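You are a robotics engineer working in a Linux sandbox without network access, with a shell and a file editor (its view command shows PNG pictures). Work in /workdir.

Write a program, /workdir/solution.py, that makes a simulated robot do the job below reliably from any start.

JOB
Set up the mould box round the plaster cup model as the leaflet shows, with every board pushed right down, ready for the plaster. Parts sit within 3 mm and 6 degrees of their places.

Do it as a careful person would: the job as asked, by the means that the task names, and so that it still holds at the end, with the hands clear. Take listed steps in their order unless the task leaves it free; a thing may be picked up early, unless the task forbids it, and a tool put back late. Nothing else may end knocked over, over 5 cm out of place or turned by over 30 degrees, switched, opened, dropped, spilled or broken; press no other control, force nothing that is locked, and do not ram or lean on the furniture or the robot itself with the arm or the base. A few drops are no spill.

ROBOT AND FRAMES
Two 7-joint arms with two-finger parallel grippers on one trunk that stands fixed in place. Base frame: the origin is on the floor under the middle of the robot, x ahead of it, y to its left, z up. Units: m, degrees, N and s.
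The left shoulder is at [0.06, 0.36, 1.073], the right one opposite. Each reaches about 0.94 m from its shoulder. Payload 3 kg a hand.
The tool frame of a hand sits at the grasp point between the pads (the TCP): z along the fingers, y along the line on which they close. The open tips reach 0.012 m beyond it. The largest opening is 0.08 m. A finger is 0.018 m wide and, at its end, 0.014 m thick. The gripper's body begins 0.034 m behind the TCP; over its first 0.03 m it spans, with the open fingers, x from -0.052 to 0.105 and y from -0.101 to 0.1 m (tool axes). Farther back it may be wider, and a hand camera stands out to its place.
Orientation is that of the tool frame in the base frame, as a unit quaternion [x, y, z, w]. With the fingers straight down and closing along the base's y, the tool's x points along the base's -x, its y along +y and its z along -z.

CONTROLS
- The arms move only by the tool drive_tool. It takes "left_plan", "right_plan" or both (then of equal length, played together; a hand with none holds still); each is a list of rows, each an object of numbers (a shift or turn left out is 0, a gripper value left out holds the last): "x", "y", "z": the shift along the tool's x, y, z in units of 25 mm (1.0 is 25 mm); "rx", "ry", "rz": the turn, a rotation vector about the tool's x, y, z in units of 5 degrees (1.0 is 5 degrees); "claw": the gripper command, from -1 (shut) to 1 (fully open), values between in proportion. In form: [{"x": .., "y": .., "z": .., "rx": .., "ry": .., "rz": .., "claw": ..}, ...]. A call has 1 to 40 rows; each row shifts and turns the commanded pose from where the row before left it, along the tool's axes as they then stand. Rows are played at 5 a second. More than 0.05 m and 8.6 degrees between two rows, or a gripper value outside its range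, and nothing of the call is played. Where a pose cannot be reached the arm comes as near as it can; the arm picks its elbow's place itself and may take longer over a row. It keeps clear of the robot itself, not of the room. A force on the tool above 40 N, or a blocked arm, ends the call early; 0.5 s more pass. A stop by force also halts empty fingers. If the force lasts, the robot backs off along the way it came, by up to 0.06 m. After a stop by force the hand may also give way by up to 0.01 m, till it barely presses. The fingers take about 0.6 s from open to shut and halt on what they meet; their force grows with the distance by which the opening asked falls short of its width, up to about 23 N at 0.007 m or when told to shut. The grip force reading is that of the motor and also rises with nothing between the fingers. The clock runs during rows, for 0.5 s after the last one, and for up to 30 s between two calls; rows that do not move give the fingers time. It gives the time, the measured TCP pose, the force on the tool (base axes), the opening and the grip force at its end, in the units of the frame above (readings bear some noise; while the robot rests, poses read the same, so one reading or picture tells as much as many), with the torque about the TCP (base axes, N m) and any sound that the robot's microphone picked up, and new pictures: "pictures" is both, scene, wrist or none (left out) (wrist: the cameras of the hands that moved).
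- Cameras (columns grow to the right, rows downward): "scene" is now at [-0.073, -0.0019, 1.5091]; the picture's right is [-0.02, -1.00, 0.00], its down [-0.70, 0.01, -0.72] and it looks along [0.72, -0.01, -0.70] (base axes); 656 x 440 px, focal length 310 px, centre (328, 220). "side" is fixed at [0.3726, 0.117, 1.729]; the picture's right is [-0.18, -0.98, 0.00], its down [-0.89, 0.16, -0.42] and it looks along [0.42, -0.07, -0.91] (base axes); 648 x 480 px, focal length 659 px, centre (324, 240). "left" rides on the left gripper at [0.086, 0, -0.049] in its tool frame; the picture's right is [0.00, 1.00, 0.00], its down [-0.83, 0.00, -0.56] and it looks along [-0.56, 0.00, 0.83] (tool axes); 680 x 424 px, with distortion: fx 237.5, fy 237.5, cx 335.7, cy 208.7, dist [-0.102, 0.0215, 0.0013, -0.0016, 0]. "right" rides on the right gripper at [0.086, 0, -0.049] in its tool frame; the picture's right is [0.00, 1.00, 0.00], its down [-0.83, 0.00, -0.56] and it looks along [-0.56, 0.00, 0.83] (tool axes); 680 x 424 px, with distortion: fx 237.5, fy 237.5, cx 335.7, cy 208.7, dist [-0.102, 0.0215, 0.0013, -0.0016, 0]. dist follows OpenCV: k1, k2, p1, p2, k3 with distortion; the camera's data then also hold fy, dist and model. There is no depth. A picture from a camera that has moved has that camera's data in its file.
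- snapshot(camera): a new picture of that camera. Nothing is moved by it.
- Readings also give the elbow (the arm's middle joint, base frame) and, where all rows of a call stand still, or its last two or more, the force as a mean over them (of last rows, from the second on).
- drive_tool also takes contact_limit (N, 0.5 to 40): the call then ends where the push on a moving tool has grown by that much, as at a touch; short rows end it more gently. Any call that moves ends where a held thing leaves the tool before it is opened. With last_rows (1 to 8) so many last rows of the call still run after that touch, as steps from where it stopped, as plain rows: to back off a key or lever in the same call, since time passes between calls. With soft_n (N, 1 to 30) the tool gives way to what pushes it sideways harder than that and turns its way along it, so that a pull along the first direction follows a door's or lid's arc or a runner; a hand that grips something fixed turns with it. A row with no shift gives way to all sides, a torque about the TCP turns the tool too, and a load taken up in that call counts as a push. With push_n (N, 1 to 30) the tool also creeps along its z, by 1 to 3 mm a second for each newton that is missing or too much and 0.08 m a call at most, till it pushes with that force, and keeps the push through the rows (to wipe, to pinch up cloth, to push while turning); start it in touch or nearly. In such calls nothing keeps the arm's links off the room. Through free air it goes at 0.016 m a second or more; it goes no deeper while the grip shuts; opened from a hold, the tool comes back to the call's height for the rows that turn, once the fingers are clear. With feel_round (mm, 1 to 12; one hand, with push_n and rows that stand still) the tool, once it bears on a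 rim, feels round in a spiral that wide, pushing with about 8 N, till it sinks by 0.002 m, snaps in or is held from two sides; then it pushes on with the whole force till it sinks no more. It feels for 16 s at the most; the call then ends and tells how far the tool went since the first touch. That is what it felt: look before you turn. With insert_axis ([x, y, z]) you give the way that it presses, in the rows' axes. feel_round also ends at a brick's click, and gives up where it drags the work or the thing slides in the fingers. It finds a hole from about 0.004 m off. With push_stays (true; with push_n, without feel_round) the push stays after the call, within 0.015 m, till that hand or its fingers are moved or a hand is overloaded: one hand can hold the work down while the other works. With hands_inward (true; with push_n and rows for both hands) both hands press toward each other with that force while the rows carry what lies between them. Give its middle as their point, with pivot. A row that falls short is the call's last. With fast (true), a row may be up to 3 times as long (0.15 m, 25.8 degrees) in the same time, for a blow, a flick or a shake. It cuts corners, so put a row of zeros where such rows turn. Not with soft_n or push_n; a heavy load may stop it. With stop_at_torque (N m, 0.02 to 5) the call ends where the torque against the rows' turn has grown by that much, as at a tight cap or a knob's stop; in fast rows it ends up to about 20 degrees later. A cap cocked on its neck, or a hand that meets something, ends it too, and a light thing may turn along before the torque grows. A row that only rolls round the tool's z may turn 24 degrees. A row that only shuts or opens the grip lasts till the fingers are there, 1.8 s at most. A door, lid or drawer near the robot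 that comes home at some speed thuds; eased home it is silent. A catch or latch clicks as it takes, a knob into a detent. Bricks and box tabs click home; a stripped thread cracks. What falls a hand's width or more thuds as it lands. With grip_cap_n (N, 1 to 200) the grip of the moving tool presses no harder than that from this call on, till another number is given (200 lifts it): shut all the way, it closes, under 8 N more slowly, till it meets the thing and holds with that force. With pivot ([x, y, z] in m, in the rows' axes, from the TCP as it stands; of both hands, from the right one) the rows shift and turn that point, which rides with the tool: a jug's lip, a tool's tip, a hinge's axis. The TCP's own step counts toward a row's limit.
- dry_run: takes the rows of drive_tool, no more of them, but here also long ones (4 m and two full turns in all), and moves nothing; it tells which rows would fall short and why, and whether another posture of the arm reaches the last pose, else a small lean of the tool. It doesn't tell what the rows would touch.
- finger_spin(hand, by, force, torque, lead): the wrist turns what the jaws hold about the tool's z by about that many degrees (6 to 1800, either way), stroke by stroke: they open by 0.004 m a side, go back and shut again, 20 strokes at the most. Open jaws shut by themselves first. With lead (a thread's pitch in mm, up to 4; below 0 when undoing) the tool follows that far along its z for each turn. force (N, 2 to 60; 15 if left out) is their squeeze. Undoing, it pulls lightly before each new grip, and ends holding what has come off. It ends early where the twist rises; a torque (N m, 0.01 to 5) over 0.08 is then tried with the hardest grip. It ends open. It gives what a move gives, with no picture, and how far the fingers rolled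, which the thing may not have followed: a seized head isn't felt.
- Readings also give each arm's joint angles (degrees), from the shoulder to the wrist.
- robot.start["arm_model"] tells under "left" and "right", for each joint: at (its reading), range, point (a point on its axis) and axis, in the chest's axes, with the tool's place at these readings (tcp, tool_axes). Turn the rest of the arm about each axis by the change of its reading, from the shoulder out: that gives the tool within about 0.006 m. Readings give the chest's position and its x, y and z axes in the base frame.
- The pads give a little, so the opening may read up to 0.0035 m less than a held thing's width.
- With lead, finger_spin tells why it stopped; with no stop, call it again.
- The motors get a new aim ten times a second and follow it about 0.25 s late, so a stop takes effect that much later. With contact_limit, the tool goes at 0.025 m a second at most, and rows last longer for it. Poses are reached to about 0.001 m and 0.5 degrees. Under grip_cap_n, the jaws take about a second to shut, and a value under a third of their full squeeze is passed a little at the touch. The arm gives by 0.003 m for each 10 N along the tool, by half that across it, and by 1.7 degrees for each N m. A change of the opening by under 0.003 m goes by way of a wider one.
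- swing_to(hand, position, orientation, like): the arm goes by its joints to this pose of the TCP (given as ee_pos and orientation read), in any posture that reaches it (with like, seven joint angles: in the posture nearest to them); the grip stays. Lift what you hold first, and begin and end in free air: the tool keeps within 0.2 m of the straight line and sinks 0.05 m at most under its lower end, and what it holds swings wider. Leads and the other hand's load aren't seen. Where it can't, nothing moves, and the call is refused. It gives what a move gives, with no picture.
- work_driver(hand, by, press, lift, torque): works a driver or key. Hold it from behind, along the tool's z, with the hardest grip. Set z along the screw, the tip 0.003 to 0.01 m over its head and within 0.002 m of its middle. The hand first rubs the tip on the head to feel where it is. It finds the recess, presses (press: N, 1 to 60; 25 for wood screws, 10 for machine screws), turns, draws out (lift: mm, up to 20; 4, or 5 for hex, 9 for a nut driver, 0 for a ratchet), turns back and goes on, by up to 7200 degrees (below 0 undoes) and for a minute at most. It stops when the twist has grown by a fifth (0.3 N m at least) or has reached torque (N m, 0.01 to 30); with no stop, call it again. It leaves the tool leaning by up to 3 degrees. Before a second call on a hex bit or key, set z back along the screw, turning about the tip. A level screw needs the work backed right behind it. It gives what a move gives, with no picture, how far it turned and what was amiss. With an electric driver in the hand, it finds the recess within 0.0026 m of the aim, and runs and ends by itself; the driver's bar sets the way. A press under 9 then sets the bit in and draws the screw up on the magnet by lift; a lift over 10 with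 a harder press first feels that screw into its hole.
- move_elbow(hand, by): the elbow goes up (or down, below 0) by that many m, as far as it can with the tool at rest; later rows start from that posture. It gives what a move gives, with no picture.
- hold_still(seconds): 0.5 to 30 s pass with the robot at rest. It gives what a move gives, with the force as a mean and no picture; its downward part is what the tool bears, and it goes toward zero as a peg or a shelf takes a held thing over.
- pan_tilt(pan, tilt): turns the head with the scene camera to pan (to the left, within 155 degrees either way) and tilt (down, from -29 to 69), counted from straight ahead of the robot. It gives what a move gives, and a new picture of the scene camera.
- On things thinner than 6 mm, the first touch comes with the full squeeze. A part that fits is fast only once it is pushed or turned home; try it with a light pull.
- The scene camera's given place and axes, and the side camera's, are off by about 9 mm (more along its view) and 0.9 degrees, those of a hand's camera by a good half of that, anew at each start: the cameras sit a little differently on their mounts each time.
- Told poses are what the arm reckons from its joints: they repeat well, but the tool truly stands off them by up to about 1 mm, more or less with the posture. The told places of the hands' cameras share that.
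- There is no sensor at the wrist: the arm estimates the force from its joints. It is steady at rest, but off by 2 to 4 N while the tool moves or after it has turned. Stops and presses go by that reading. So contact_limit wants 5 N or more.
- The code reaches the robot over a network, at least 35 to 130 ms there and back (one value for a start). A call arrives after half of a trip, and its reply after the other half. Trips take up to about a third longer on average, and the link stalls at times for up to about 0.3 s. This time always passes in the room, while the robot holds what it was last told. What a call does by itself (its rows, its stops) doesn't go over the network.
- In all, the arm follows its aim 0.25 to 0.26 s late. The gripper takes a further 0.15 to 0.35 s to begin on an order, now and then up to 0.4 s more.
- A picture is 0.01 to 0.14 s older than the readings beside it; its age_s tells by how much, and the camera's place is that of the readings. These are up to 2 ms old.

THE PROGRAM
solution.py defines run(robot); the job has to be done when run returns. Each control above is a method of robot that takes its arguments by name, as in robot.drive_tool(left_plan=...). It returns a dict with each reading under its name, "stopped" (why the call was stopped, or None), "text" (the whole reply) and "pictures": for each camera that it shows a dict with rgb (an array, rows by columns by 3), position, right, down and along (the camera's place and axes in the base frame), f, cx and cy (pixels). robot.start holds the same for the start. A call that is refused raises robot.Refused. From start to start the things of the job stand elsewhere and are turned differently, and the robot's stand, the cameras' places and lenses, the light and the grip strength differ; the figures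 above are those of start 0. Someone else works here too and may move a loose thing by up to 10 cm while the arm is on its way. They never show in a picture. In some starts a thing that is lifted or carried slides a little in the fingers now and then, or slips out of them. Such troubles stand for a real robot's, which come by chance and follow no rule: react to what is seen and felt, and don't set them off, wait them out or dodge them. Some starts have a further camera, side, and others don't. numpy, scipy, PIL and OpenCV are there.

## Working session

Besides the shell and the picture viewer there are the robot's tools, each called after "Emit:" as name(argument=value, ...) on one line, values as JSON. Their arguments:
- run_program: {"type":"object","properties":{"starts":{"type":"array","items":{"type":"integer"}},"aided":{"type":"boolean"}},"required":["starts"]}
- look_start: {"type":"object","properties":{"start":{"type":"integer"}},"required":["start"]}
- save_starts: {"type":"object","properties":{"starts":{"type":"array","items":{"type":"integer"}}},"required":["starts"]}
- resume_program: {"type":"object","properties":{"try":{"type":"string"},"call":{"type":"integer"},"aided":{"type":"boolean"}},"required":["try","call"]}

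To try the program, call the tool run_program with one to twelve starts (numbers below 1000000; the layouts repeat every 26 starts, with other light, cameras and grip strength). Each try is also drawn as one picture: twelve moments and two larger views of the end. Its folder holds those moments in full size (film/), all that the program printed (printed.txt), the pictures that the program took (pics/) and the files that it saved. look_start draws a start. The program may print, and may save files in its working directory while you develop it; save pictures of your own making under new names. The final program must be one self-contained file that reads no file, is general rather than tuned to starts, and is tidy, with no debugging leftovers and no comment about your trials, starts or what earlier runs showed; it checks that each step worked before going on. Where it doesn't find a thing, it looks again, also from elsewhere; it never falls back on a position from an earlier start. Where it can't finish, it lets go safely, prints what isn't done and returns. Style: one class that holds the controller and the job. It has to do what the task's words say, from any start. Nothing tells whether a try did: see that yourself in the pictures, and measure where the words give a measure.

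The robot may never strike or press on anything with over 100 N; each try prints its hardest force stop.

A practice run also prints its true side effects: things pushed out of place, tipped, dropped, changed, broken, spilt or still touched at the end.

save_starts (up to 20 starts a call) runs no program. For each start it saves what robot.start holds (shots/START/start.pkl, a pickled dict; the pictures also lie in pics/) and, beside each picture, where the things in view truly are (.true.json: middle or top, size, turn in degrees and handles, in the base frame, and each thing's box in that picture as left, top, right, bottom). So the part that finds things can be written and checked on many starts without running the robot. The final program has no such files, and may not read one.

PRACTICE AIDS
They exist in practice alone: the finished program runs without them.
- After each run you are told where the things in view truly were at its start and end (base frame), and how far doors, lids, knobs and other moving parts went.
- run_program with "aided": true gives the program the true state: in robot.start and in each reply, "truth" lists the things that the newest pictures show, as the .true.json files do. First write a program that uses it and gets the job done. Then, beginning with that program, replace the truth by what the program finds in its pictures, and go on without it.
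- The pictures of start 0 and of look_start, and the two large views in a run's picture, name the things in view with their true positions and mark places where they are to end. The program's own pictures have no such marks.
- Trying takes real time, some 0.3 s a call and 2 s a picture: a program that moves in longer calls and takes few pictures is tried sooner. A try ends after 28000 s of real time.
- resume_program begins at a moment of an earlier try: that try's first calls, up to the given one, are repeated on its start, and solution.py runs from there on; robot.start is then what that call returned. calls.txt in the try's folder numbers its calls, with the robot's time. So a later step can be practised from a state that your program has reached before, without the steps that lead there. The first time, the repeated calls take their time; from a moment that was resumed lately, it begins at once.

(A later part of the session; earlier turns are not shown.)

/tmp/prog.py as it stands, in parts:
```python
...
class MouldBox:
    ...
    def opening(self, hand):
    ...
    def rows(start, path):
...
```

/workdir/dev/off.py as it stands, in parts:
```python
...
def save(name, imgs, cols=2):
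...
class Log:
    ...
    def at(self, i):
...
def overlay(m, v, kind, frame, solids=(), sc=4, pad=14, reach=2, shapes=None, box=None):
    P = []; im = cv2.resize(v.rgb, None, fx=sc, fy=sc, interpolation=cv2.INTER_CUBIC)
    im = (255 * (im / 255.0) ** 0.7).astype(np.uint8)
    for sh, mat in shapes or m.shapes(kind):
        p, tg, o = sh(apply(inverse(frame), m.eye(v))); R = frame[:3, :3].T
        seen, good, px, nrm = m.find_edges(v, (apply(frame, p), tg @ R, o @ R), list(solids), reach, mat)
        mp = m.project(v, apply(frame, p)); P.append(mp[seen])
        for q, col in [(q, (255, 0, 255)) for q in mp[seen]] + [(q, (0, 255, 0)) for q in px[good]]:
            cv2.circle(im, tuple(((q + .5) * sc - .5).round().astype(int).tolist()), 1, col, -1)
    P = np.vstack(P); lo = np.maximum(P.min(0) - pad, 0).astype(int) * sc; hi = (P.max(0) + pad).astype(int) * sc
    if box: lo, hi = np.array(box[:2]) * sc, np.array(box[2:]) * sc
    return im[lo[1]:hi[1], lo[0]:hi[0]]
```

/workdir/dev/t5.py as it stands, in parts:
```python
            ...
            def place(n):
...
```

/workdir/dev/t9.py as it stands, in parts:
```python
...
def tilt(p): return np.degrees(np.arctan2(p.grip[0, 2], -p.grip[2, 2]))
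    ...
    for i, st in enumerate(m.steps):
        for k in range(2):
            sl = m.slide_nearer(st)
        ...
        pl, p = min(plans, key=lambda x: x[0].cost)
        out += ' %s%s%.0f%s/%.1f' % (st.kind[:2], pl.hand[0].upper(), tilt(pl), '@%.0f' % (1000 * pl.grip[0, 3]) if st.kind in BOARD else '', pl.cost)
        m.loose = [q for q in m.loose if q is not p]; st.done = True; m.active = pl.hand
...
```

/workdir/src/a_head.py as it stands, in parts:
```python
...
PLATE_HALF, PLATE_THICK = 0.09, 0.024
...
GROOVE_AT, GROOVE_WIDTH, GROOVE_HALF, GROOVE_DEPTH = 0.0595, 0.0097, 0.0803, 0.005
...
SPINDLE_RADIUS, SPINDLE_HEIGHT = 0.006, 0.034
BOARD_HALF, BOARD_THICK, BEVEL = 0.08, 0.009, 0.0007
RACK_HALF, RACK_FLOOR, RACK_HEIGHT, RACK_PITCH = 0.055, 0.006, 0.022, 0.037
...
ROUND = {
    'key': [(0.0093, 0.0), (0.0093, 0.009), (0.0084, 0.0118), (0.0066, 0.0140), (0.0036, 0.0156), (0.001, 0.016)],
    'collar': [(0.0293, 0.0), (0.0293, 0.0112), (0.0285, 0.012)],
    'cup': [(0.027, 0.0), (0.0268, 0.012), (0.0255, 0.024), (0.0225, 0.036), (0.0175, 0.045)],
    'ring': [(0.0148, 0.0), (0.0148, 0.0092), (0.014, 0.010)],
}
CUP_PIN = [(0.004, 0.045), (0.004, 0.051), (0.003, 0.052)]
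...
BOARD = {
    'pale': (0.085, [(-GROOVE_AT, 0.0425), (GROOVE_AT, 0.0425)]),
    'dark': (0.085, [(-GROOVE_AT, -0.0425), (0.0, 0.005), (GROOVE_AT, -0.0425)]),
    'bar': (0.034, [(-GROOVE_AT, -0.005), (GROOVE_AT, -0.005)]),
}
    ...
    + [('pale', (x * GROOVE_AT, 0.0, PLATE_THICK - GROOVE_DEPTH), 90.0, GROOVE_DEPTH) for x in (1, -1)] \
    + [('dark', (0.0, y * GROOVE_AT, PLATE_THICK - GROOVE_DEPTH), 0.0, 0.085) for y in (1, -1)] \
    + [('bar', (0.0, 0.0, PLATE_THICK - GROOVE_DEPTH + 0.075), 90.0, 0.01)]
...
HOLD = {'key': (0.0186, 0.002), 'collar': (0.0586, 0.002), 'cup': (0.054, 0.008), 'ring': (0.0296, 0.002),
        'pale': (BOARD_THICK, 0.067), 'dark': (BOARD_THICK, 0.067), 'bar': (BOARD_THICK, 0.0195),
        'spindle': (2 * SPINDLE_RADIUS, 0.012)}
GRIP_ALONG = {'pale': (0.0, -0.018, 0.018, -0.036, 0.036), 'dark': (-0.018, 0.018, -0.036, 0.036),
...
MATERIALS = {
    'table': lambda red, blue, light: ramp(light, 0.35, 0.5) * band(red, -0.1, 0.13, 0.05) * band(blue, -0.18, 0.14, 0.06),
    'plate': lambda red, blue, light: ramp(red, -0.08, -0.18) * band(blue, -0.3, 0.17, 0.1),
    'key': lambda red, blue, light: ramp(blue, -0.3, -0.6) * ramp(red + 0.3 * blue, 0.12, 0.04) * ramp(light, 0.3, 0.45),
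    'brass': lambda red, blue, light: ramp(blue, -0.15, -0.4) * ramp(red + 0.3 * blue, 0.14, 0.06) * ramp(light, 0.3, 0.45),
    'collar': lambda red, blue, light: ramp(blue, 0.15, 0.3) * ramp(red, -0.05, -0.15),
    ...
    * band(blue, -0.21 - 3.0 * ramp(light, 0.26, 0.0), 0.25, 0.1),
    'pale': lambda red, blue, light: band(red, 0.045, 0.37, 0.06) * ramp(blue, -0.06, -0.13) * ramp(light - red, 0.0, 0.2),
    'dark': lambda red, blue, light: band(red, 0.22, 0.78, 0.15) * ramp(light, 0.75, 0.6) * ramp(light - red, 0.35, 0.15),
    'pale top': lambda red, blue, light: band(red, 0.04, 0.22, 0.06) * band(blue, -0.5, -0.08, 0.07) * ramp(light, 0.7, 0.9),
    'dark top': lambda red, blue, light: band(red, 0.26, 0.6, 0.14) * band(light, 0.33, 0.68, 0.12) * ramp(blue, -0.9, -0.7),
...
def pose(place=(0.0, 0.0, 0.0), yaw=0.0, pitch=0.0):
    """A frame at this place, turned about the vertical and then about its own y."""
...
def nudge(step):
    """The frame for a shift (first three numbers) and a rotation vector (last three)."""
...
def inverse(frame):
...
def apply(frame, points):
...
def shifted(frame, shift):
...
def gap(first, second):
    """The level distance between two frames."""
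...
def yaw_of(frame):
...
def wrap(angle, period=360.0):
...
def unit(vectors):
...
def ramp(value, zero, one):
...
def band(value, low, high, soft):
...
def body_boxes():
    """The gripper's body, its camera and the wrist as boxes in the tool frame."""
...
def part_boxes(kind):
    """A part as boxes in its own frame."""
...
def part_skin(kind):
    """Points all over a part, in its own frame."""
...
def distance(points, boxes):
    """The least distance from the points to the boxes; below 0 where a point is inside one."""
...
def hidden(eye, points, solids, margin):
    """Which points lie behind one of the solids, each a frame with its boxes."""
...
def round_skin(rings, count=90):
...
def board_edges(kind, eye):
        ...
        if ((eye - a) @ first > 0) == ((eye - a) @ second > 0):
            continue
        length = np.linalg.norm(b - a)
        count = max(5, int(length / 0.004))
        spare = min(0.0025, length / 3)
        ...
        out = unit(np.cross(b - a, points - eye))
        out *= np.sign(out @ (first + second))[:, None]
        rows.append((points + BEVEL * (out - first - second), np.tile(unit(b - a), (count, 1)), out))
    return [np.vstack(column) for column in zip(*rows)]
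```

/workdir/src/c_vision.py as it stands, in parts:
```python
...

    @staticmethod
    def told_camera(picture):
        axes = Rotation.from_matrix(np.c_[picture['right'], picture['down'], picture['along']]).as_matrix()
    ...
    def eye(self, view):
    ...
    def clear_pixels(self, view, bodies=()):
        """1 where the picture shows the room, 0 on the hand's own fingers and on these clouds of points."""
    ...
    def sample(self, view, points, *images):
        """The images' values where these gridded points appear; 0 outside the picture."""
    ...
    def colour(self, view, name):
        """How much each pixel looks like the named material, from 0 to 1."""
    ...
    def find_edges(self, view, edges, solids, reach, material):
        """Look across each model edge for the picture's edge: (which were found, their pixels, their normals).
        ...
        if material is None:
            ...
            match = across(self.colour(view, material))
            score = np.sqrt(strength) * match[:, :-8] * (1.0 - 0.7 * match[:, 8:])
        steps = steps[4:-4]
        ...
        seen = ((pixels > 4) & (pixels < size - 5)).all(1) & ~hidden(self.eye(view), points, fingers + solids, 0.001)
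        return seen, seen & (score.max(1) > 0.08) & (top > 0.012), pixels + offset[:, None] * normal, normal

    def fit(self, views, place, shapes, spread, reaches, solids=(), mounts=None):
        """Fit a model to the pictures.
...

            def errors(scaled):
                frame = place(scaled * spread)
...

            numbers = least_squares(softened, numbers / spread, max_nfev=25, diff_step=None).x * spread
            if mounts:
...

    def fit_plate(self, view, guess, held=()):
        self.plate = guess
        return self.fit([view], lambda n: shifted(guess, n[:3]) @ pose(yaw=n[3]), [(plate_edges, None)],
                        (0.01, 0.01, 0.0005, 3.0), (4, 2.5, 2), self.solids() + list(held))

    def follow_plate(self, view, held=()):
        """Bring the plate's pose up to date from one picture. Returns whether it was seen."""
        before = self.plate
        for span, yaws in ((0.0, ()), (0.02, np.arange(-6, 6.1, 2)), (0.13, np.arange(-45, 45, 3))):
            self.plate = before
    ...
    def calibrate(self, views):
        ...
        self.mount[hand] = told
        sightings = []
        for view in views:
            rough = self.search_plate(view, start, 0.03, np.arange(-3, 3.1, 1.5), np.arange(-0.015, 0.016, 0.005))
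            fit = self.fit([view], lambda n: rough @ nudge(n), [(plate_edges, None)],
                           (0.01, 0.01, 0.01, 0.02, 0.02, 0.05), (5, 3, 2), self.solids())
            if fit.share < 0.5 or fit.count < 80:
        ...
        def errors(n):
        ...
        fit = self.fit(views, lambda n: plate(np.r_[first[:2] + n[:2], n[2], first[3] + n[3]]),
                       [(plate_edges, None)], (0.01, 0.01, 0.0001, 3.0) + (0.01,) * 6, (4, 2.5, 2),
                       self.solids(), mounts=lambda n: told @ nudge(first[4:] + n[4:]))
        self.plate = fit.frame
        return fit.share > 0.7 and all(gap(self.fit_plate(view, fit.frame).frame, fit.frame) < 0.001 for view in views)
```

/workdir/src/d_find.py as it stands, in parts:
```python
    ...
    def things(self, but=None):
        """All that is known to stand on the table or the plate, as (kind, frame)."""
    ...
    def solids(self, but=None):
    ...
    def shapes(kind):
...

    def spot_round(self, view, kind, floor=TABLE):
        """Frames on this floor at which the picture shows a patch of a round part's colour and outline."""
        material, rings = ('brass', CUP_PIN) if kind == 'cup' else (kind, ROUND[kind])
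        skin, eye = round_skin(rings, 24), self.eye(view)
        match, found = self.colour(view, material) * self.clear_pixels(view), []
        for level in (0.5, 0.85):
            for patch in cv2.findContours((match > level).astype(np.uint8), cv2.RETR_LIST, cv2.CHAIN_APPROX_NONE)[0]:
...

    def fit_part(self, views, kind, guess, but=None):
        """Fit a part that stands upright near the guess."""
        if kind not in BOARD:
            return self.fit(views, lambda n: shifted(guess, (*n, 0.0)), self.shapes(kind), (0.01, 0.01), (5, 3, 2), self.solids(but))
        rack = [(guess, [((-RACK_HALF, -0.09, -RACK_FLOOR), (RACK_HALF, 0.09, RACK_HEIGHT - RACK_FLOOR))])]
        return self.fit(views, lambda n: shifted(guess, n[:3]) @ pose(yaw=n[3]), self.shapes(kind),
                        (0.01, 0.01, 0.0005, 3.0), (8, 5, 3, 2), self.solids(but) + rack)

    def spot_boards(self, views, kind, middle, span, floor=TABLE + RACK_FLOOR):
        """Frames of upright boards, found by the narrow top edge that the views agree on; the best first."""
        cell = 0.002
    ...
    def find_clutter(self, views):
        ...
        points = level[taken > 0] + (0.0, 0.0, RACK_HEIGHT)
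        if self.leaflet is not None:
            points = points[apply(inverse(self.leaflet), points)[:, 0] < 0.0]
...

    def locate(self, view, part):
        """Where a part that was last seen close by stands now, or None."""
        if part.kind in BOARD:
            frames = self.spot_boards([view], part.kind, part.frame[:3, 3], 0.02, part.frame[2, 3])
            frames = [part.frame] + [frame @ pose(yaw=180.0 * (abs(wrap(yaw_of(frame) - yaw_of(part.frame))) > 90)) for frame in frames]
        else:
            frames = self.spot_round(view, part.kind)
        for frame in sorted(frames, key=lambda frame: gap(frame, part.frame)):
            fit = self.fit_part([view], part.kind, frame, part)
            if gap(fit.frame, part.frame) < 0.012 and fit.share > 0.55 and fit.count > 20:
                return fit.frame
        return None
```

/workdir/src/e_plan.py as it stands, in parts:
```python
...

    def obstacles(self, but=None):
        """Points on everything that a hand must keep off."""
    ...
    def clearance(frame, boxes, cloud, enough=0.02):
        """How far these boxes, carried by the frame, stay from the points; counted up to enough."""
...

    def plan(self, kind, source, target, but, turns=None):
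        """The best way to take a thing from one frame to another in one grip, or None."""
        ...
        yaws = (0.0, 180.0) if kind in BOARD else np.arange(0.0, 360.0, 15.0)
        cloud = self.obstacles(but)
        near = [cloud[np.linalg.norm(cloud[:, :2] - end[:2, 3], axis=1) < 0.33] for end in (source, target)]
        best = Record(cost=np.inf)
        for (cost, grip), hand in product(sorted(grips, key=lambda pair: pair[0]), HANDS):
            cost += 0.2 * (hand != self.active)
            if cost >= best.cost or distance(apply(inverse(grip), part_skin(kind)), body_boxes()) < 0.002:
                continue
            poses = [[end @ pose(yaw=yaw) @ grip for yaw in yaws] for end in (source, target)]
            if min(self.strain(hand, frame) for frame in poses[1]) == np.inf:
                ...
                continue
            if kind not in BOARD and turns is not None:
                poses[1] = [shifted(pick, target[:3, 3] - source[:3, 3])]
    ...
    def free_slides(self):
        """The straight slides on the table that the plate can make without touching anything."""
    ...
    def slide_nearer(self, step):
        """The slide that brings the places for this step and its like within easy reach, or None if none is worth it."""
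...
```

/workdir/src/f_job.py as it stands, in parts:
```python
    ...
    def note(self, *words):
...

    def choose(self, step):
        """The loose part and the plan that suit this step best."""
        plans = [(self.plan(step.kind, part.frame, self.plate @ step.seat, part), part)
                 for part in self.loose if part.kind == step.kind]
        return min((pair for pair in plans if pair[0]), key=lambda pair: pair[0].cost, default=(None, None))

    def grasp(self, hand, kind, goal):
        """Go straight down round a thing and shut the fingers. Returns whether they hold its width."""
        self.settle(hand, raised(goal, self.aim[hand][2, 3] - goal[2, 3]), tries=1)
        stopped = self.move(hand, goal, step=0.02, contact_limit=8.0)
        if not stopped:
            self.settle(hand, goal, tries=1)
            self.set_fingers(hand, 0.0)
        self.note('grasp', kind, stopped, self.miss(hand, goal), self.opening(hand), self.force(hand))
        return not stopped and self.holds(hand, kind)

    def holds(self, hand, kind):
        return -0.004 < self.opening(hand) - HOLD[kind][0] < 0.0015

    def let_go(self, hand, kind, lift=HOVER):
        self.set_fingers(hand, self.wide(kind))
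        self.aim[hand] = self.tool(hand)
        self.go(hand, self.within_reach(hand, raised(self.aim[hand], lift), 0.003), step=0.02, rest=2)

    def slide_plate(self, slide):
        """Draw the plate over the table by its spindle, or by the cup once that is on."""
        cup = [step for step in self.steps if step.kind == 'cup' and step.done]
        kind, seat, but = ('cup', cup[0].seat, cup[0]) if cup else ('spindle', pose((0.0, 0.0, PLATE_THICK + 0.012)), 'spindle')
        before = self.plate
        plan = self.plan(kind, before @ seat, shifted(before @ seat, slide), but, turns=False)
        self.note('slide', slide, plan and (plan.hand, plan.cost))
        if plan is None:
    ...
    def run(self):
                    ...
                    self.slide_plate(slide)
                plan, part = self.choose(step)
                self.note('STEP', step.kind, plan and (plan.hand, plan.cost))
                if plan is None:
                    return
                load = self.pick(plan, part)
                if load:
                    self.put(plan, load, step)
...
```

View /tmp/m.png

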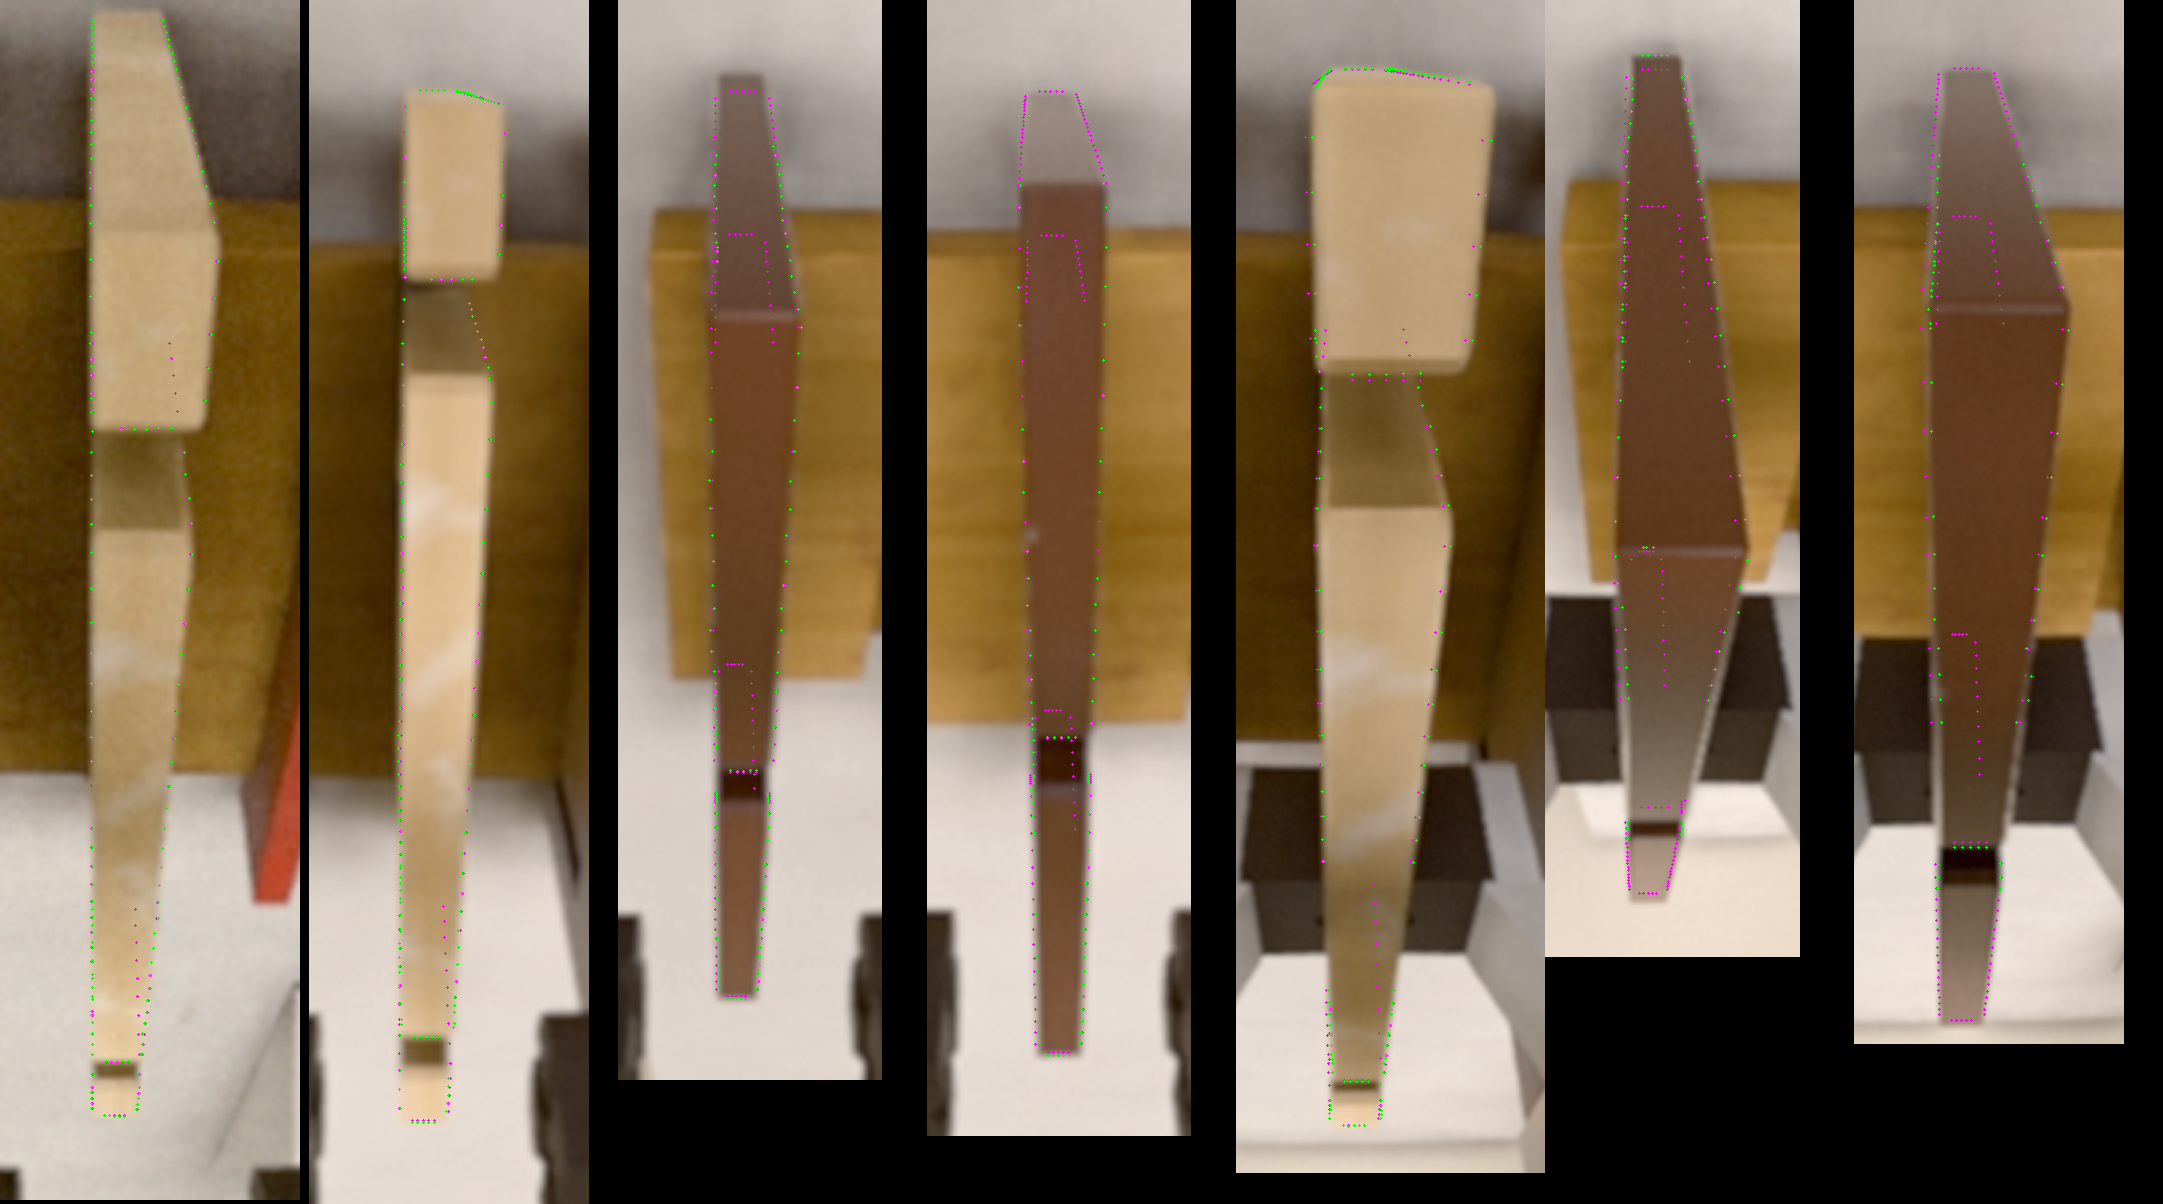

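```bash
cd /workdir && python - <<'EOF'
p='src/a_head.py'
s=open(p).read()
s=s.replace("""        rows.append((points + BEVEL * (out - first - second), np.tile(unit(b - a), (count, 1)), out))
    return [np.vstack(column) for column in zip(*rows)]
""","""        inset = np.where((out @ first > out @ second)[:, None], second, first)
        rows.append((points - BEVEL * inset, np.tile(unit(b - a), (count, 1)), out))
    points, tangents, outward = (np.vstack(column) for column in zip(*rows))
    shown = ~hidden(eye, points + 0.0012 * outward, [(np.eye(4), part_boxes(kind))], -0.0003)
    return points[shown], tangents[shown], outward[shown]
""")
s=s.replace("""    'dark': lambda red, blue, light: band(red, 0.22, 0.78, 0.15) * ramp(light, 0.75, 0.6) * ramp(light - red, 0.35, 0.15),
""","""    'dark': lambda red, blue, light: band(red, 0.16, 0.78, 0.15) * ramp(light, 0.8, 0.62) * ramp(blue + 2.6 * red, -0.15, 0.05),
""")
open(p,'w').write(s)

p='src/c_vision.py'
s=open(p).read()
s=s.replace("score = np.sqrt(strength) * match[:, :-8] * (1.0 - 0.7 * match[:, 8:])","score = np.sqrt(strength) * (0.4 + 0.6 * match[:, :-8]) * (1.0 - 0.6 * match[:, 8:])")
s=s.replace("seen & (score.max(1) > 0.08) & (top > 0.012)","seen & (score.max(1) > 0.05) & (top > 0.012)")
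open(p,'w').write(s)

p='src/d_find.py'
s=open(p).read()
old=s[s.index("        return self.fit(views, lambda n: shifted(guess, n[:3]) @ pose(yaw=n[3]), self.shapes(kind),"):s.index("    def spot_boards(")]
s=s.replace(old,'''        return self.fit(views, lambda n: shifted(guess, (*n[:2], 0.0)) @ pose(yaw=n[2]), self.shapes(kind),
                        (0.01, 0.01, 3.0), (7, 4, 2.5, 2), self.solids(but) + rack)

    def filled(self, view, kind, frame, but=None):
        """The share of a part's top that shows its colour, if it stands at this frame; None if that can't be seen."""
        if kind in BOARD:
            height, cuts = BOARD[kind]
            points = np.array([(x, 0.0, height) for x in np.linspace(-0.075, 0.075, 31)
                               if all(abs(x - at) > GROOVE_WIDTH for at, depth in cuts if depth > 0)])
        else:
            radius, height = (CUP_PIN if kind == 'cup' else ROUND[kind])[-1]
            points = round_skin([({'key': 0.005, 'cup': 0.0015}.get(kind, 0.7 * radius), height - 0.001)], 16)
        points = apply(frame, points)
        points = points[~hidden(self.eye(view), points, self.solids(but), 0.002)]
        if len(points) < 8:
            return None
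        match, shown = self.sample(view, points[None], self.colour(view, self.shapes(kind)[0][1]), self.clear_pixels(view))
        return match[shown > 0.99].mean() if (shown > 0.99).sum() >= 8 else None

''')
old=s[s.index("    def locate("):]
s=s.replace(old,'''    def locate(self, view, part):
        """Where a part that was last seen close by stands now, or None."""
        def guesses():
            yield part.frame
            if part.kind in ROUND:
                yield from self.spot_round(view, part.kind)
            else:
                for frame in self.spot_boards([view], part.kind, part.frame[:3, 3], 0.02, part.frame[2, 3]):
                    yield frame @ pose(yaw=180.0 * (abs(wrap(yaw_of(frame) - yaw_of(part.frame))) > 90))

        for guess in guesses():
            if gap(guess, part.frame) < 0.012:
                fit = self.fit_part([view], part.kind, guess, part)
                if fit.share > 0.65 and fit.count > 20 and (self.filled(view, part.kind, fit.frame, part) or 0.0) > 0.5:
                    return fit.frame
        return None
''')
open(p,'w').write(s)
EOF
cd dev && python - <<'EOF'
from off import *
L = Log(8, 0); ims = []
for i, kind in ((65, 'pale'), (70, 'pale'), (75, 'dark'), (80, 'dark')):
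    m, v = L.at(i)
    part = min([p for p in m.loose if p.kind == kind], key=lambda p: gap(p.frame, v.tool)); part.frame[2, 3] = 0.746
    f = m.fit_part([v], kind, part.frame, part)
    print(i, f.frame[:3, 3], f.numbers, f.share, m.filled(v, kind, f.frame, part), [x['centre'] for x in L.log[i]['truth'] if kind in x['name']])
    ims.append(overlay(m, v, kind, f.frame, m.solids(part), sc=4, pad=22))
m, v = L.at(47); part = [p for p in m.loose if p.kind == 'ring'][0]
f = m.fit_part([v], 'ring', part.frame, part); print(f.numbers, f.share, m.filled(v, 'ring', f.frame, part), m.locate(v, part) is not None)
a = overlay(m, v, 'ring', f.frame, m.solids(part), sc=3, pad=22)
b = cv2.resize(m.colour(v, 'ring')[160:270, 290:400], None, fx=3, fy=3)
save('/tmp/m.png', ims + [a, b], 6)
EOF
```

```text
65 [ 0.7573 -0.1154  0.746 ] [-0.0012 -0.0001 -0.1271] 0.9872611464968153 1.0 [[0.758, -0.115, 0.788], [0.755, -0.189, 0.788]]
70 [ 0.7559 -0.189   0.746 ] [-0.0002  0.0006 -0.2636] 0.9858156028368794 1.0 [[0.807, 0.06, 0.801], [0.755, -0.189, 0.788]]
75 [ 0.7548 -0.2266  0.746 ] [-0.0007 -0.      0.2295] 0.8431372549019608 0.99837893 [[0.757, -0.152, 0.788], [0.754, -0.226, 0.788]]
80 [ 0.7571 -0.1522  0.746 ] [-0.0003 -0.0002 -0.137 ] 0.7908496732026143 1.0 [[0.757, -0.152, 0.788], [0.761, 0.117, 0.824]]
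[0.0002 0.0002] 1.0 1.0 True
```

View /tmp/m.png

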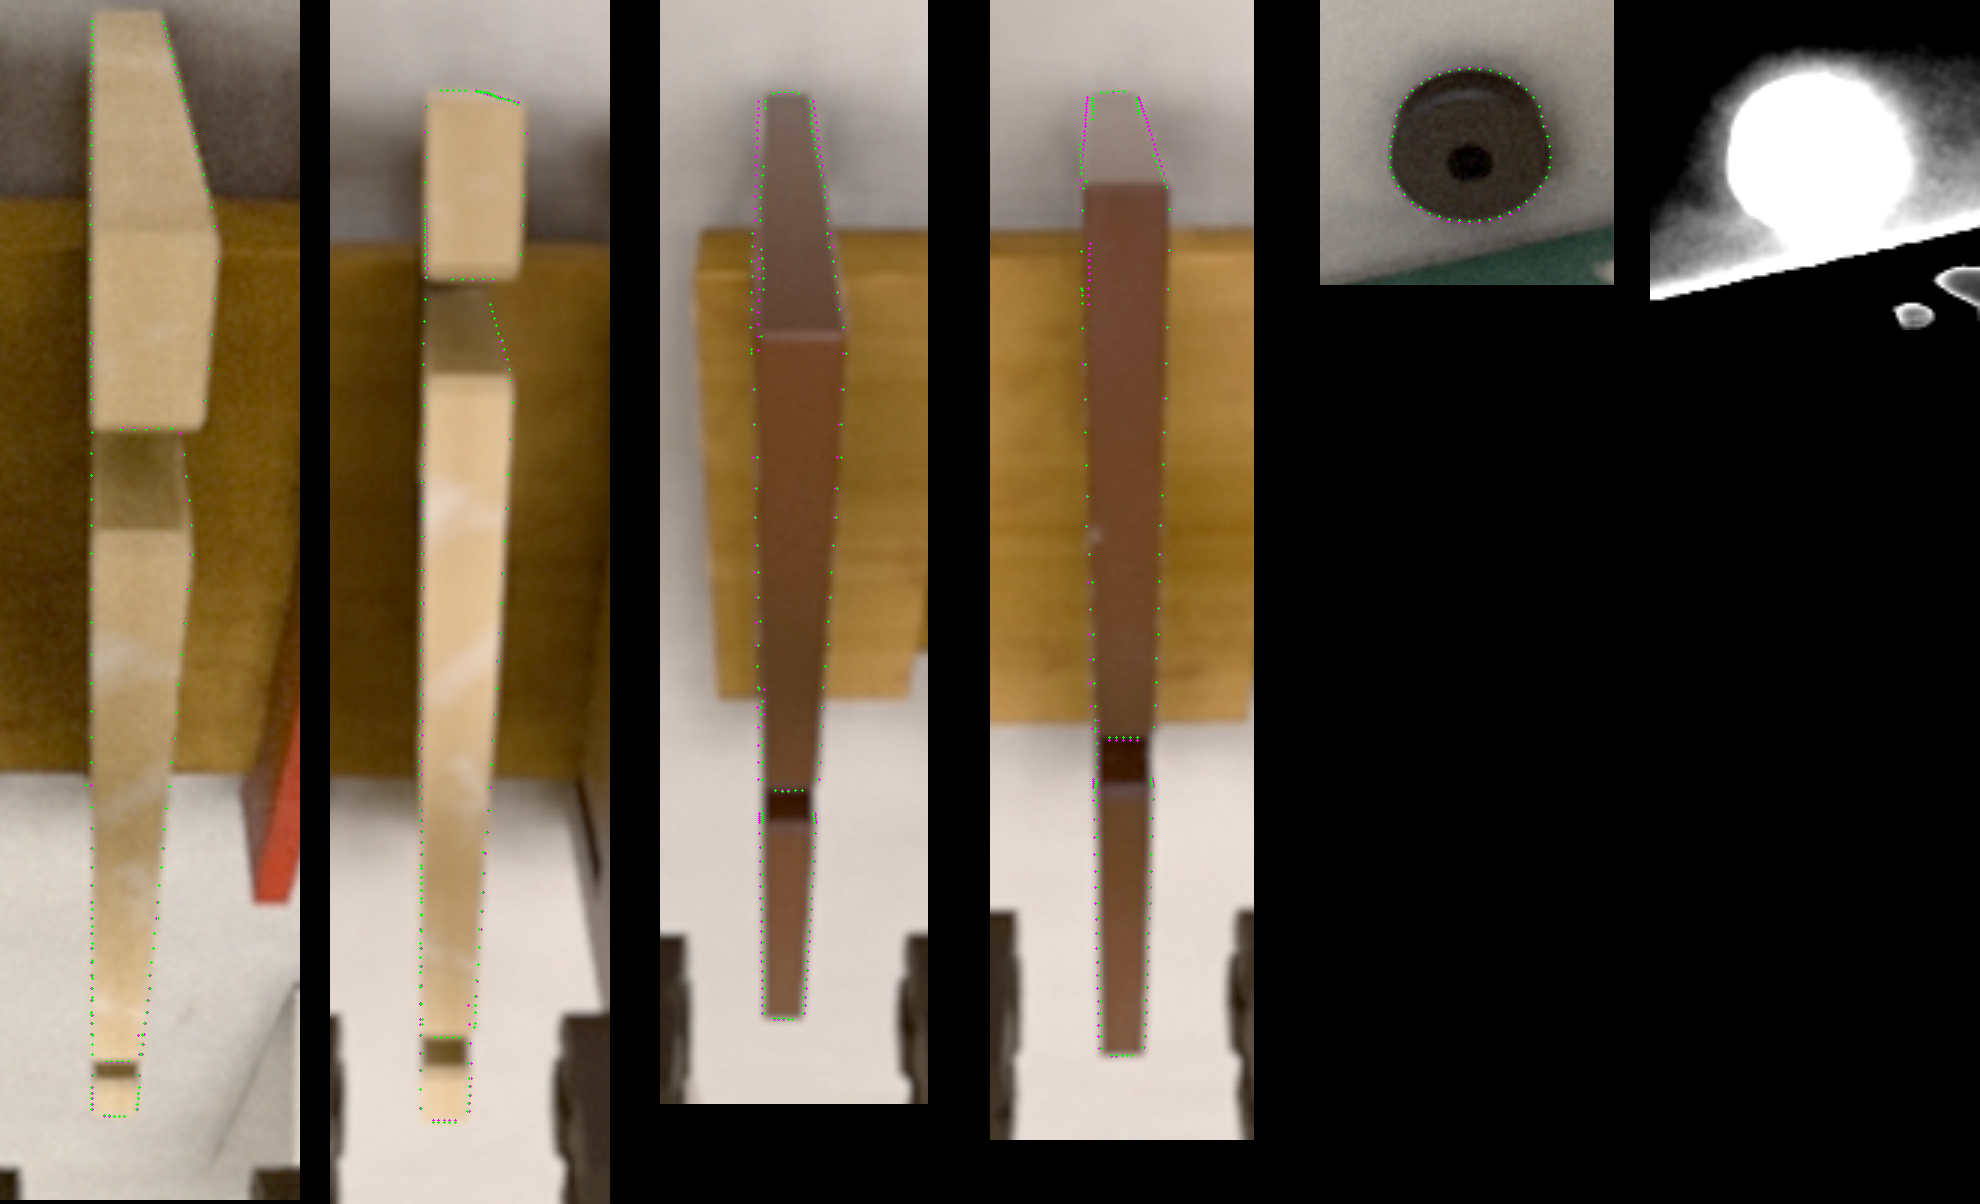

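```bash
cd /workdir && python - <<'EOF'
p='src/a_head.py'
s=open(p).read()
s=s.replace("""    'pale': lambda red, blue, light: band(red, 0.045""","""    'black': lambda red, blue, light: MATERIALS['ring'](red, blue, 0.5 * light) * ramp(light, 0.65, 0.12),
    'pale': lambda red, blue, light: band(red, 0.045""")
s=s.replace("""        'spindle': (2 * SPINDLE_RADIUS, 0.012)}""","""        'spindle': (2 * SPINDLE_RADIUS, 0.019), 'cup top': (0.049, 0.029)}""")
s=s.replace("(0.0, y * GROOVE_AT, PLATE_THICK - GROOVE_DEPTH), 0.0, 0.085)","(0.0, y * GROOVE_AT, PLATE_THICK - GROOVE_DEPTH), 0.0, 0.0425)")
open(p,'w').write(s)

p='src/c_vision.py'
s=open(p).read()
old=s[s.index("    def fit(self, views"):s.index("            def errors(scaled):")]
s=s.replace(old,'''    def fit(self, views, place, shapes, spread, reaches, mounts=None):
        """Fit a model to the pictures.

        place(numbers) is the model's pose, and mounts(numbers) the camera's pose on the hand if that is sought too.
        spread tells how far the numbers may be from 0. Returns them, and the share of the edges in view that fit.
        """
        spread = np.array(spread)
        numbers = np.zeros(len(spread))
        for reach in reaches:
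            found, in_view = [], 0
            for view, shape in product(views, shapes):
                frame = place(numbers) @ shape.offset
                points, tangents, outward = shape.edges(apply(inverse(frame), self.eye(view)))
                edges = apply(frame, points), tangents @ frame[:3, :3].T, outward @ frame[:3, :3].T
                seen, good, pixels, normal = self.find_edges(view, edges, shape.screens, reach, shape.material)
                found.append((view, apply(shape.offset, points[good]), pixels[good], normal[good]))
                in_view += seen.sum()

''')
s=s.replace("max_nfev=25, diff_step=None","max_nfev=25")
old=s[s.index("    def fit_plate("):s.index("    def follow_plate(")]
s=s.replace(old,'''    def fit_plate(self, view, guess, held=()):
        """Fit the plate together with the boards that stand in it."""
        self.plate = guess
        shapes = [shape_of('plate', self.solids() + list(held))]
        shapes += [shape_of(step.kind, self.solids(step) + list(held) + [(guess, part_boxes('plate'))], step.seat)
                   for step in self.steps if step.done and step.kind in BOARD]
        return self.fit([view], lambda n: shifted(guess, n[:3]) @ pose(yaw=n[3]), shapes, (0.01, 0.01, 0.0003, 3.0), (4, 2.5, 2))

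''')
s=s.replace("""            fit = self.fit([view], lambda n: rough @ nudge(n), [(plate_edges, None)],
                           (0.01, 0.01, 0.01, 0.02, 0.02, 0.05), (5, 3, 2), self.solids())""","""            fit = self.fit([view], lambda n: rough @ nudge(n), shapes, (0.01, 0.01, 0.01, 0.02, 0.02, 0.05), (5, 3, 2))""")
s=s.replace("        sightings = []\n","        shapes, sightings = [shape_of('plate', self.solids())], []\n")
s=s.replace("""                       [(plate_edges, None)], (0.01, 0.01, 0.0001, 3.0) + (0.01,) * 6, (4, 2.5, 2),
                       self.solids(), mounts=lambda n: told @ nudge(first[4:] + n[4:]))
        self.plate = fit.frame
        return fit.share > 0.7 and all(gap(self.fit_plate(view, fit.frame).frame, fit.frame) < 0.001 for view in views)""","""                       shapes, (0.01, 0.01, 0.0001, 3.0) + (0.01,) * 6, (4, 2.5, 2),
                       mounts=lambda n: told @ nudge(first[4:] + n[4:]))
        self.plate = fit.frame
        return fit.share > 0.7 and all(gap(self.fit_plate(view, fit.frame).frame, fit.frame) < 0.001 for view in views)""")
open(p,'w').write(s)

p='src/a_head.py'
s=open(p).read()
s+='''

def shape_of(kind, screens, offset=np.eye(4)):
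    """What to look for of a thing: its edges, the material inside them, and the solids that may hide them."""
    if kind == 'plate':
        edges, material = plate_edges, None
    elif kind == 'cup':
        edges, material = partial(round_edges, CUP_PIN), 'brass'
    else:
        edges, material = partial(board_edges, kind) if kind in BOARD else partial(round_edges, ROUND[kind]), kind
    return Record(edges=edges, material=material, screens=screens, offset=offset)
'''
open(p,'w').write(s)

p='src/d_find.py'
s=open(p).read()
old=s[s.index("    @staticmethod\n    def shapes"):s.index("    def spot_round(")]
s=s.replace(old,'')
s=s.replace("""        material, rings = ('brass', CUP_PIN) if kind == 'cup' else (kind, ROUND[kind])
""","""        material, rings = {'cup': 'brass', 'ring': 'black'}.get(kind, kind), CUP_PIN if kind == 'cup' else ROUND[kind]
""")
s=s.replace("for level in (0.5, 0.85):","for level in (0.45, 0.65, 0.85, 0.25):")
old=s[s.index("    def fit_part("):s.index("    def filled(")]
s=s.replace(old,'''    def fit_part(self, views, kind, guess, but=None):
        """Fit a part that stands upright near the guess."""
        screens = self.solids(but) + [(self.plate, part_boxes('plate'))]
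        if kind in ROUND:
            return self.fit(views, lambda n: shifted(guess, (*n, 0.0)), [shape_of(kind, screens)], (0.01, 0.01), (5, 3, 2))
        screens.append((guess, [((-RACK_HALF, -0.09, -RACK_FLOOR), (RACK_HALF, 0.09, RACK_HEIGHT - RACK_FLOOR))]))
        return self.fit(views, lambda n: shifted(guess, (*n[:2], 0.0)) @ pose(yaw=n[2]), [shape_of(kind, screens)],
                        (0.01, 0.01, 3.0), (7, 4, 2.5, 2))

''')
s=s.replace("self.colour(view, self.shapes(kind)[0][1])","self.colour(view, shape_of(kind, []).material)")
open(p,'w').write(s)

p='src/e_plan.py'
s=open(p).read()
s=s.replace("""            if cost >= best.cost or distance(apply(inverse(grip), part_skin(kind)), body_boxes()) < 0.002:
                continue
""","""            room = self.clearance(grip, body_boxes(), part_skin(kind.split()[0]))
            cost += 2.0 * ramp(room, 0.012, 0.002) * (kind in BOARD)
            if cost >= best.cost or room < 0.001:
                continue
""")
s=s.replace("def plan(self, kind, source, target, but, turns=None):","def plan(self, kind, source, target, but, turning=True):")
s=s.replace("if kind not in BOARD and turns is not None:","if not turning:")
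s+='''
    def choose(self, step):
        """The plan and the loose part that suit this step best; (None, None) if there is no way."""
        plans = [(self.plan(step.kind, part.frame, self.plate @ step.seat, part), part)
                 for part in self.loose if part.kind == step.kind]
        return min((pair for pair in plans if pair[0]), key=lambda pair: pair[0].cost, default=(None, None))

    def slide_clear(self, step, cost):
        """A short slide of the plate after which this step is much easier than at this cost, or None."""
        here, best = self.plate, (cost - 1.0, None)
        slides = [slide for slide in self.free_slides() if np.allclose(wrap(slide, 0.024), 0.0) and slide.any()]
        for slide in sorted(slides, key=np.linalg.norm)[:60]:
            if 15.0 * np.linalg.norm(slide) + 1.0 >= best[0]:
                break
            self.plate = shifted(here, slide)
            plan, _ = self.choose(step)
            if plan is not None and plan.cost + 15.0 * np.linalg.norm(slide) < best[0]:
                best = (plan.cost + 15.0 * np.linalg.norm(slide), slide)
        self.plate = here
        return best[1]

    def plan_slide(self, slide):
        """How to draw the plate along: by its spindle, or by the cup once that is on."""
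        cup = [step for step in self.steps if step.kind == 'cup' and step.done]
        kind, seat, but = ('cup top', cup[0].seat, cup[0]) if cup else ('spindle', pose((0.0, 0.0, PLATE_THICK)), 'spindle')
        cloud = self.obstacles(but)
        handle = self.plate @ seat
        return kind, self.plan(kind, handle, shifted(handle, slide), but, turning=False)
'''
s=s.replace("""        cloud = self.obstacles(but)
        handle = self.plate @ seat
""","""        handle = self.plate @ seat
""")
s=s.replace("""        near = [cloud[np.linalg.norm(cloud[:, :2] - end[:2, 3], axis=1) < 0.33] for end in (source, target)]
""","""        clouds = [cloud, cloud if turning else self.obstacles(but, target[:3, 3] - source[:3, 3])]
        near = [cloud[np.linalg.norm(cloud[:, :2] - end[:2, 3], axis=1) < 0.3] for cloud, end in zip(clouds, (source, target))]
""")
old=s[s.index("    def obstacles("):s.index("        if self.leaflet is not None:")]
s=s.replace(old,'''    def obstacles(self, but=None, slide=0.0):
        """Points on everything that a hand must keep off, with the plate slid by so much."""
        here, self.plate = self.plate, shifted(self.plate, slide)
        clouds = [self.clutter] + [apply(frame, part_skin(kind)) for kind, frame in self.things(but) + [('plate', self.plate)]]
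        self.plate = here
''')
open(p,'w').write(s)

p='src/f_job.py'
s=open(p).read()
old=s[s.index("    def choose(self"):s.index("    def grasp(")]
s=s.replace(old,'')
old=s[s.index("    def slide_plate("):s.index("        self.note('slide'")]
s=s.replace(old,'''    def slide_plate(self, slide):
        """Draw the plate over the table."""
        before = self.plate
        kind, plan = self.plan_slide(slide)
''')
s=s.replace("return -0.004 < self.opening(hand) - HOLD[kind][0] < 0.0015","return -0.0045 < self.opening(hand) - HOLD[kind][0] < 0.0015")
s=s.replace("""                plan, part = self.choose(step)
""","""                plan, part = self.choose(step)
                slide = self.slide_clear(step, plan.cost if plan else np.inf) if plan is None or plan.cost > 4.0 else None
                if slide is not None:
                    self.slide_plate(slide)
                    plan, part = self.choose(step)
""")
open(p,'w').write(s)

p='dev/t9.py'
s=open(p).read()
old=s[s.index("        for k in range(2):"):s.index("        out += ' %s%s%.0f%s/%.1f'")]
s=s.replace(old,"""        def do(sl, tag):
            global out
            k, pl = m.plan_slide(sl)
            out += ' [%s%.0f,%.0f %s]' % (tag, *(1000 * sl[:2]), pl and '%s%.0f/%.1f' % (pl.hand[0], tilt(pl), pl.cost))
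            if pl: m.plate = shifted(m.plate, sl)
        sl = m.slide_nearer(st)
        if sl is not None: do(sl, '')
        pl, p = m.choose(st)
        sl = m.slide_clear(st, pl.cost if pl else np.inf) if pl is None or pl.cost > 4 else None
        if sl is not None: do(sl, '*'); pl, p = m.choose(st)
        if not pl: out += ' %s:NONE' % st.kind; cand = [p for p in m.loose if p.kind == st.kind]; print([p.frame[:3, 3] for p in cand]); m.loose = [p for p in m.loose if not cand or p is not cand[0]]; st.done = True; continue
""")
open(p,'w').write(s)
p='dev/off.py'
s=open(p).read()
s=s.replace("for sh, mat in shapes or m.shapes(kind):","for sh, mat in shapes or [(shape_of(kind, []).edges, shape_of(kind, []).material)]:")
open(p,'w').write(s)
EOF
cd dev && python t9.py 3 10 12 13 14 16 18 20 21 && python t10.py | cut -c1-150
```

```text
 3 n12 [-48,30 l10/0.6] keL0/0.2 keL0/0.0 keL10/0.4 keL10/0.4 coL0/0.3 cuL0/0.0 riL0/0.0 [-78,-48 l0/0.0] paR0@-0/2.0 paR0@-0/2.2 daR0@18/0.4 daR0@18/0.4 baR10@70/1.5 1s
10 n12 keL18/0.9 keL10/0.5 keL0/0.1 keL0/0.0 coL0/0.3 cuL0/0.0 riL0/0.0 [-138,-42 l0/0.0] paR0@-0/2.5 paR-10@0/2.2 daR0@18/0.4 daR0@18/0.4 baR-20@37/2.5 1s
12 n12 [-36,18 l0/0.2] keL0/0.2 keL0/0.0 keL0/0.0 keL18/0.7 coL0/0.3 cuL0/0.0 riL-20/3.9 [-84,-24 l0/0.0] paL0@-0/2.0 paR0@-0/2.2 daR0@-18/0.4 daR0@18/0.4 [*0,72 r0/4.1] baR0@-36/0.6 5s
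13 n12 [-36,18 l0/0.2] keL0/0.2 keL10/0.4 keL0/0.7 keL-28/4.5 coL0/0.3 cuL0/0.0 riL0/0.0 [-84,-60 l0/0.0] paL0@-0/2.3 paR0@-0/2.4 daR0@18/0.4 daR0@18/0.4 [*24,48 r0/4.0] baR0@-70/1.1 4s
14 n12 [-24,18 l0/0.2] keL10/0.6 keL0/0.0 keL10/0.4 [*0,-48 l0/0.0] keL-45/6.0 coL0/0.3 cuL0/0.0 [-24,-18 l0/0.0] [*0,24 l0/0.0] riL10/0.5 [-60,-24 l0/0.0] paR0@-0/2.1 paR0@-0/1.9 daR0@18/0.4 daR0@18/0.4 baR10@54/1.5 5s
16 n12 [-48,12 l10/0.6] keL10/0.6 keL10/0.4 keL18/1.9 keL-36/1.9 coL0/0.3 cuL0/0.0 riL0/0.0 [-108,-36 l0/0.0] paL0@-0/2.0 paR0@-0/2.2 daR0@-18/0.4 daR0@18/0.4 [*0,72 l0/4.2] baR0@-0/0.2 4s
18 n12 keR0/0.4 keR-10/0.6 keL-10/1.1 keR-36/3.1 coL-36/5.1 cuL0/0.0 riL0/0.0 paR0@-0/2.0 paR0@-0/2.2 daR0@18/0.3 daR0@18/0.3 baR0@36/0.6 3s
20 n12 [-78,24 l10/0.6] keL0/0.2 keL0/0.0 keL0/0.0 keL-36/1.9 coL0/0.3 cuL0/0.0 riL0/1.9 [-66,-54 l0/0.0] paL10@-0/2.2 paR0@-0/2.4 daR0@18/0.4 daR0@18/0.4 [*0,48 r0/4.0] baR0@18/0.4 3s
21 n12 [-24,30 l10/0.6] keL10/0.6 keL10/0.4 keL0/0.1 keL10/0.6 coL0/0.3 cuL0/0.0 [-66,-54 l0/0.0] riL0/0.3 [-42,-18 l0/0.0] paR0@-0/2.2 paR0@-0/2.0 daR0@-18/0.4 daR0@-18/0.4 baR10@36/1.3 1s
0 {} ke0.1 ke0.4 ke0.1 ke0.1 co0.1 cu0.4 ri0.3 pa0.7(0.90) pa1.5(0.86) da0.9(0.74) da0.7(0.82) ba0.7(0.95) 9.2s
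1 {} ke0.8 ke0.5 ke0.4 ke0.3 co0.3 cu0.5 ri1.1 pa0.8(0.90) pa1.3(0.86) da0.5(0.80) da1.3(0.82) ba0.9(0.95) 8.9s
4 {} ke0.3 ke0.5 ke0.8 ke0.2 co0.6 cu0.6 ri0.7 pa1.6(0.83) pa1.4(0.83) da1.4(0.78) da1.1(0.79) ba1.4(0.92) 8.3s
8 {} ke0.3 ke0.5 ke0.2 ke0.5 co0.7 cu0.4 ri0.2 pa0.4(0.91) pa0.4(0.89) da0.3(0.80) da0.5(0.86) ba0.3(0.94) 8.1s
11 {} ke0.8 ke0.7 ke0.5 ke1.2 co0.2 cu0.7 ri0.9 pa2.1(0.76) pa1.5(0.74) da3.4(0.67) da0.8(0.73) ba2.0(0.86) 8.5s
12 {} ke0.5 ke0.5 ke0.9 ke0.2 co0.1 cu0.5 ri0.4 pa1.2(0.88) pa1.4(0.85) da1.2(0.81) da1.1(0.83) ba0.9(0.96) 8.4s
14 {} ke0.3 ke0.2 ke0.6 ke0.6 co0.6 cu0.7 ri0.8 pa1.5(0.84) pa1.2(0.87) da1.6(0.77) da0.7(0.88) ba0.7(0.87) 8.1s
18 {'dark': 2} ke0.7 ke0.1 ke0.1 ke0.1 co1.6 cu0.9 ri0.7 pa0.4(0.77) pa0.4(0.81) ba0.1(0.68) 8.1s
20 {} ke1.3 ke0.9 ke0.2 ke0.4 co1.0 cu0.5 ri0.2 pa1.4(0.78) pa1.4(0.75) da0.2(0.74) da0.5(0.73) ba0.7(0.92) 8.7s
21 {} ke0.4 ke0.1 ke0.2 ke0.1 co0.9 cu0.4 ri0.6 pa0.2(0.87) pa0.3(0.91) da0.4(0.85) da0.6(0.93) ba0.6(0.92) 8.4s
22 {} ke2.6 ke2.2 ke1.4 ke1.6 co2.0 cu1.5 ri1.9 pa2.1(0.92) pa2.0(0.90) da2.1(0.77) da6.5(0.59) ba2.5(0.96) 6.0s
24 {} ke0.2 ke0.8 ke0.2 ke0.7 co0.3 cu1.1 ri1.2 pa0.8(0.85) pa0.6(0.80) da0.8(0.74) da0.6(0.74) ba0.8(0.92) 8.4s
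```

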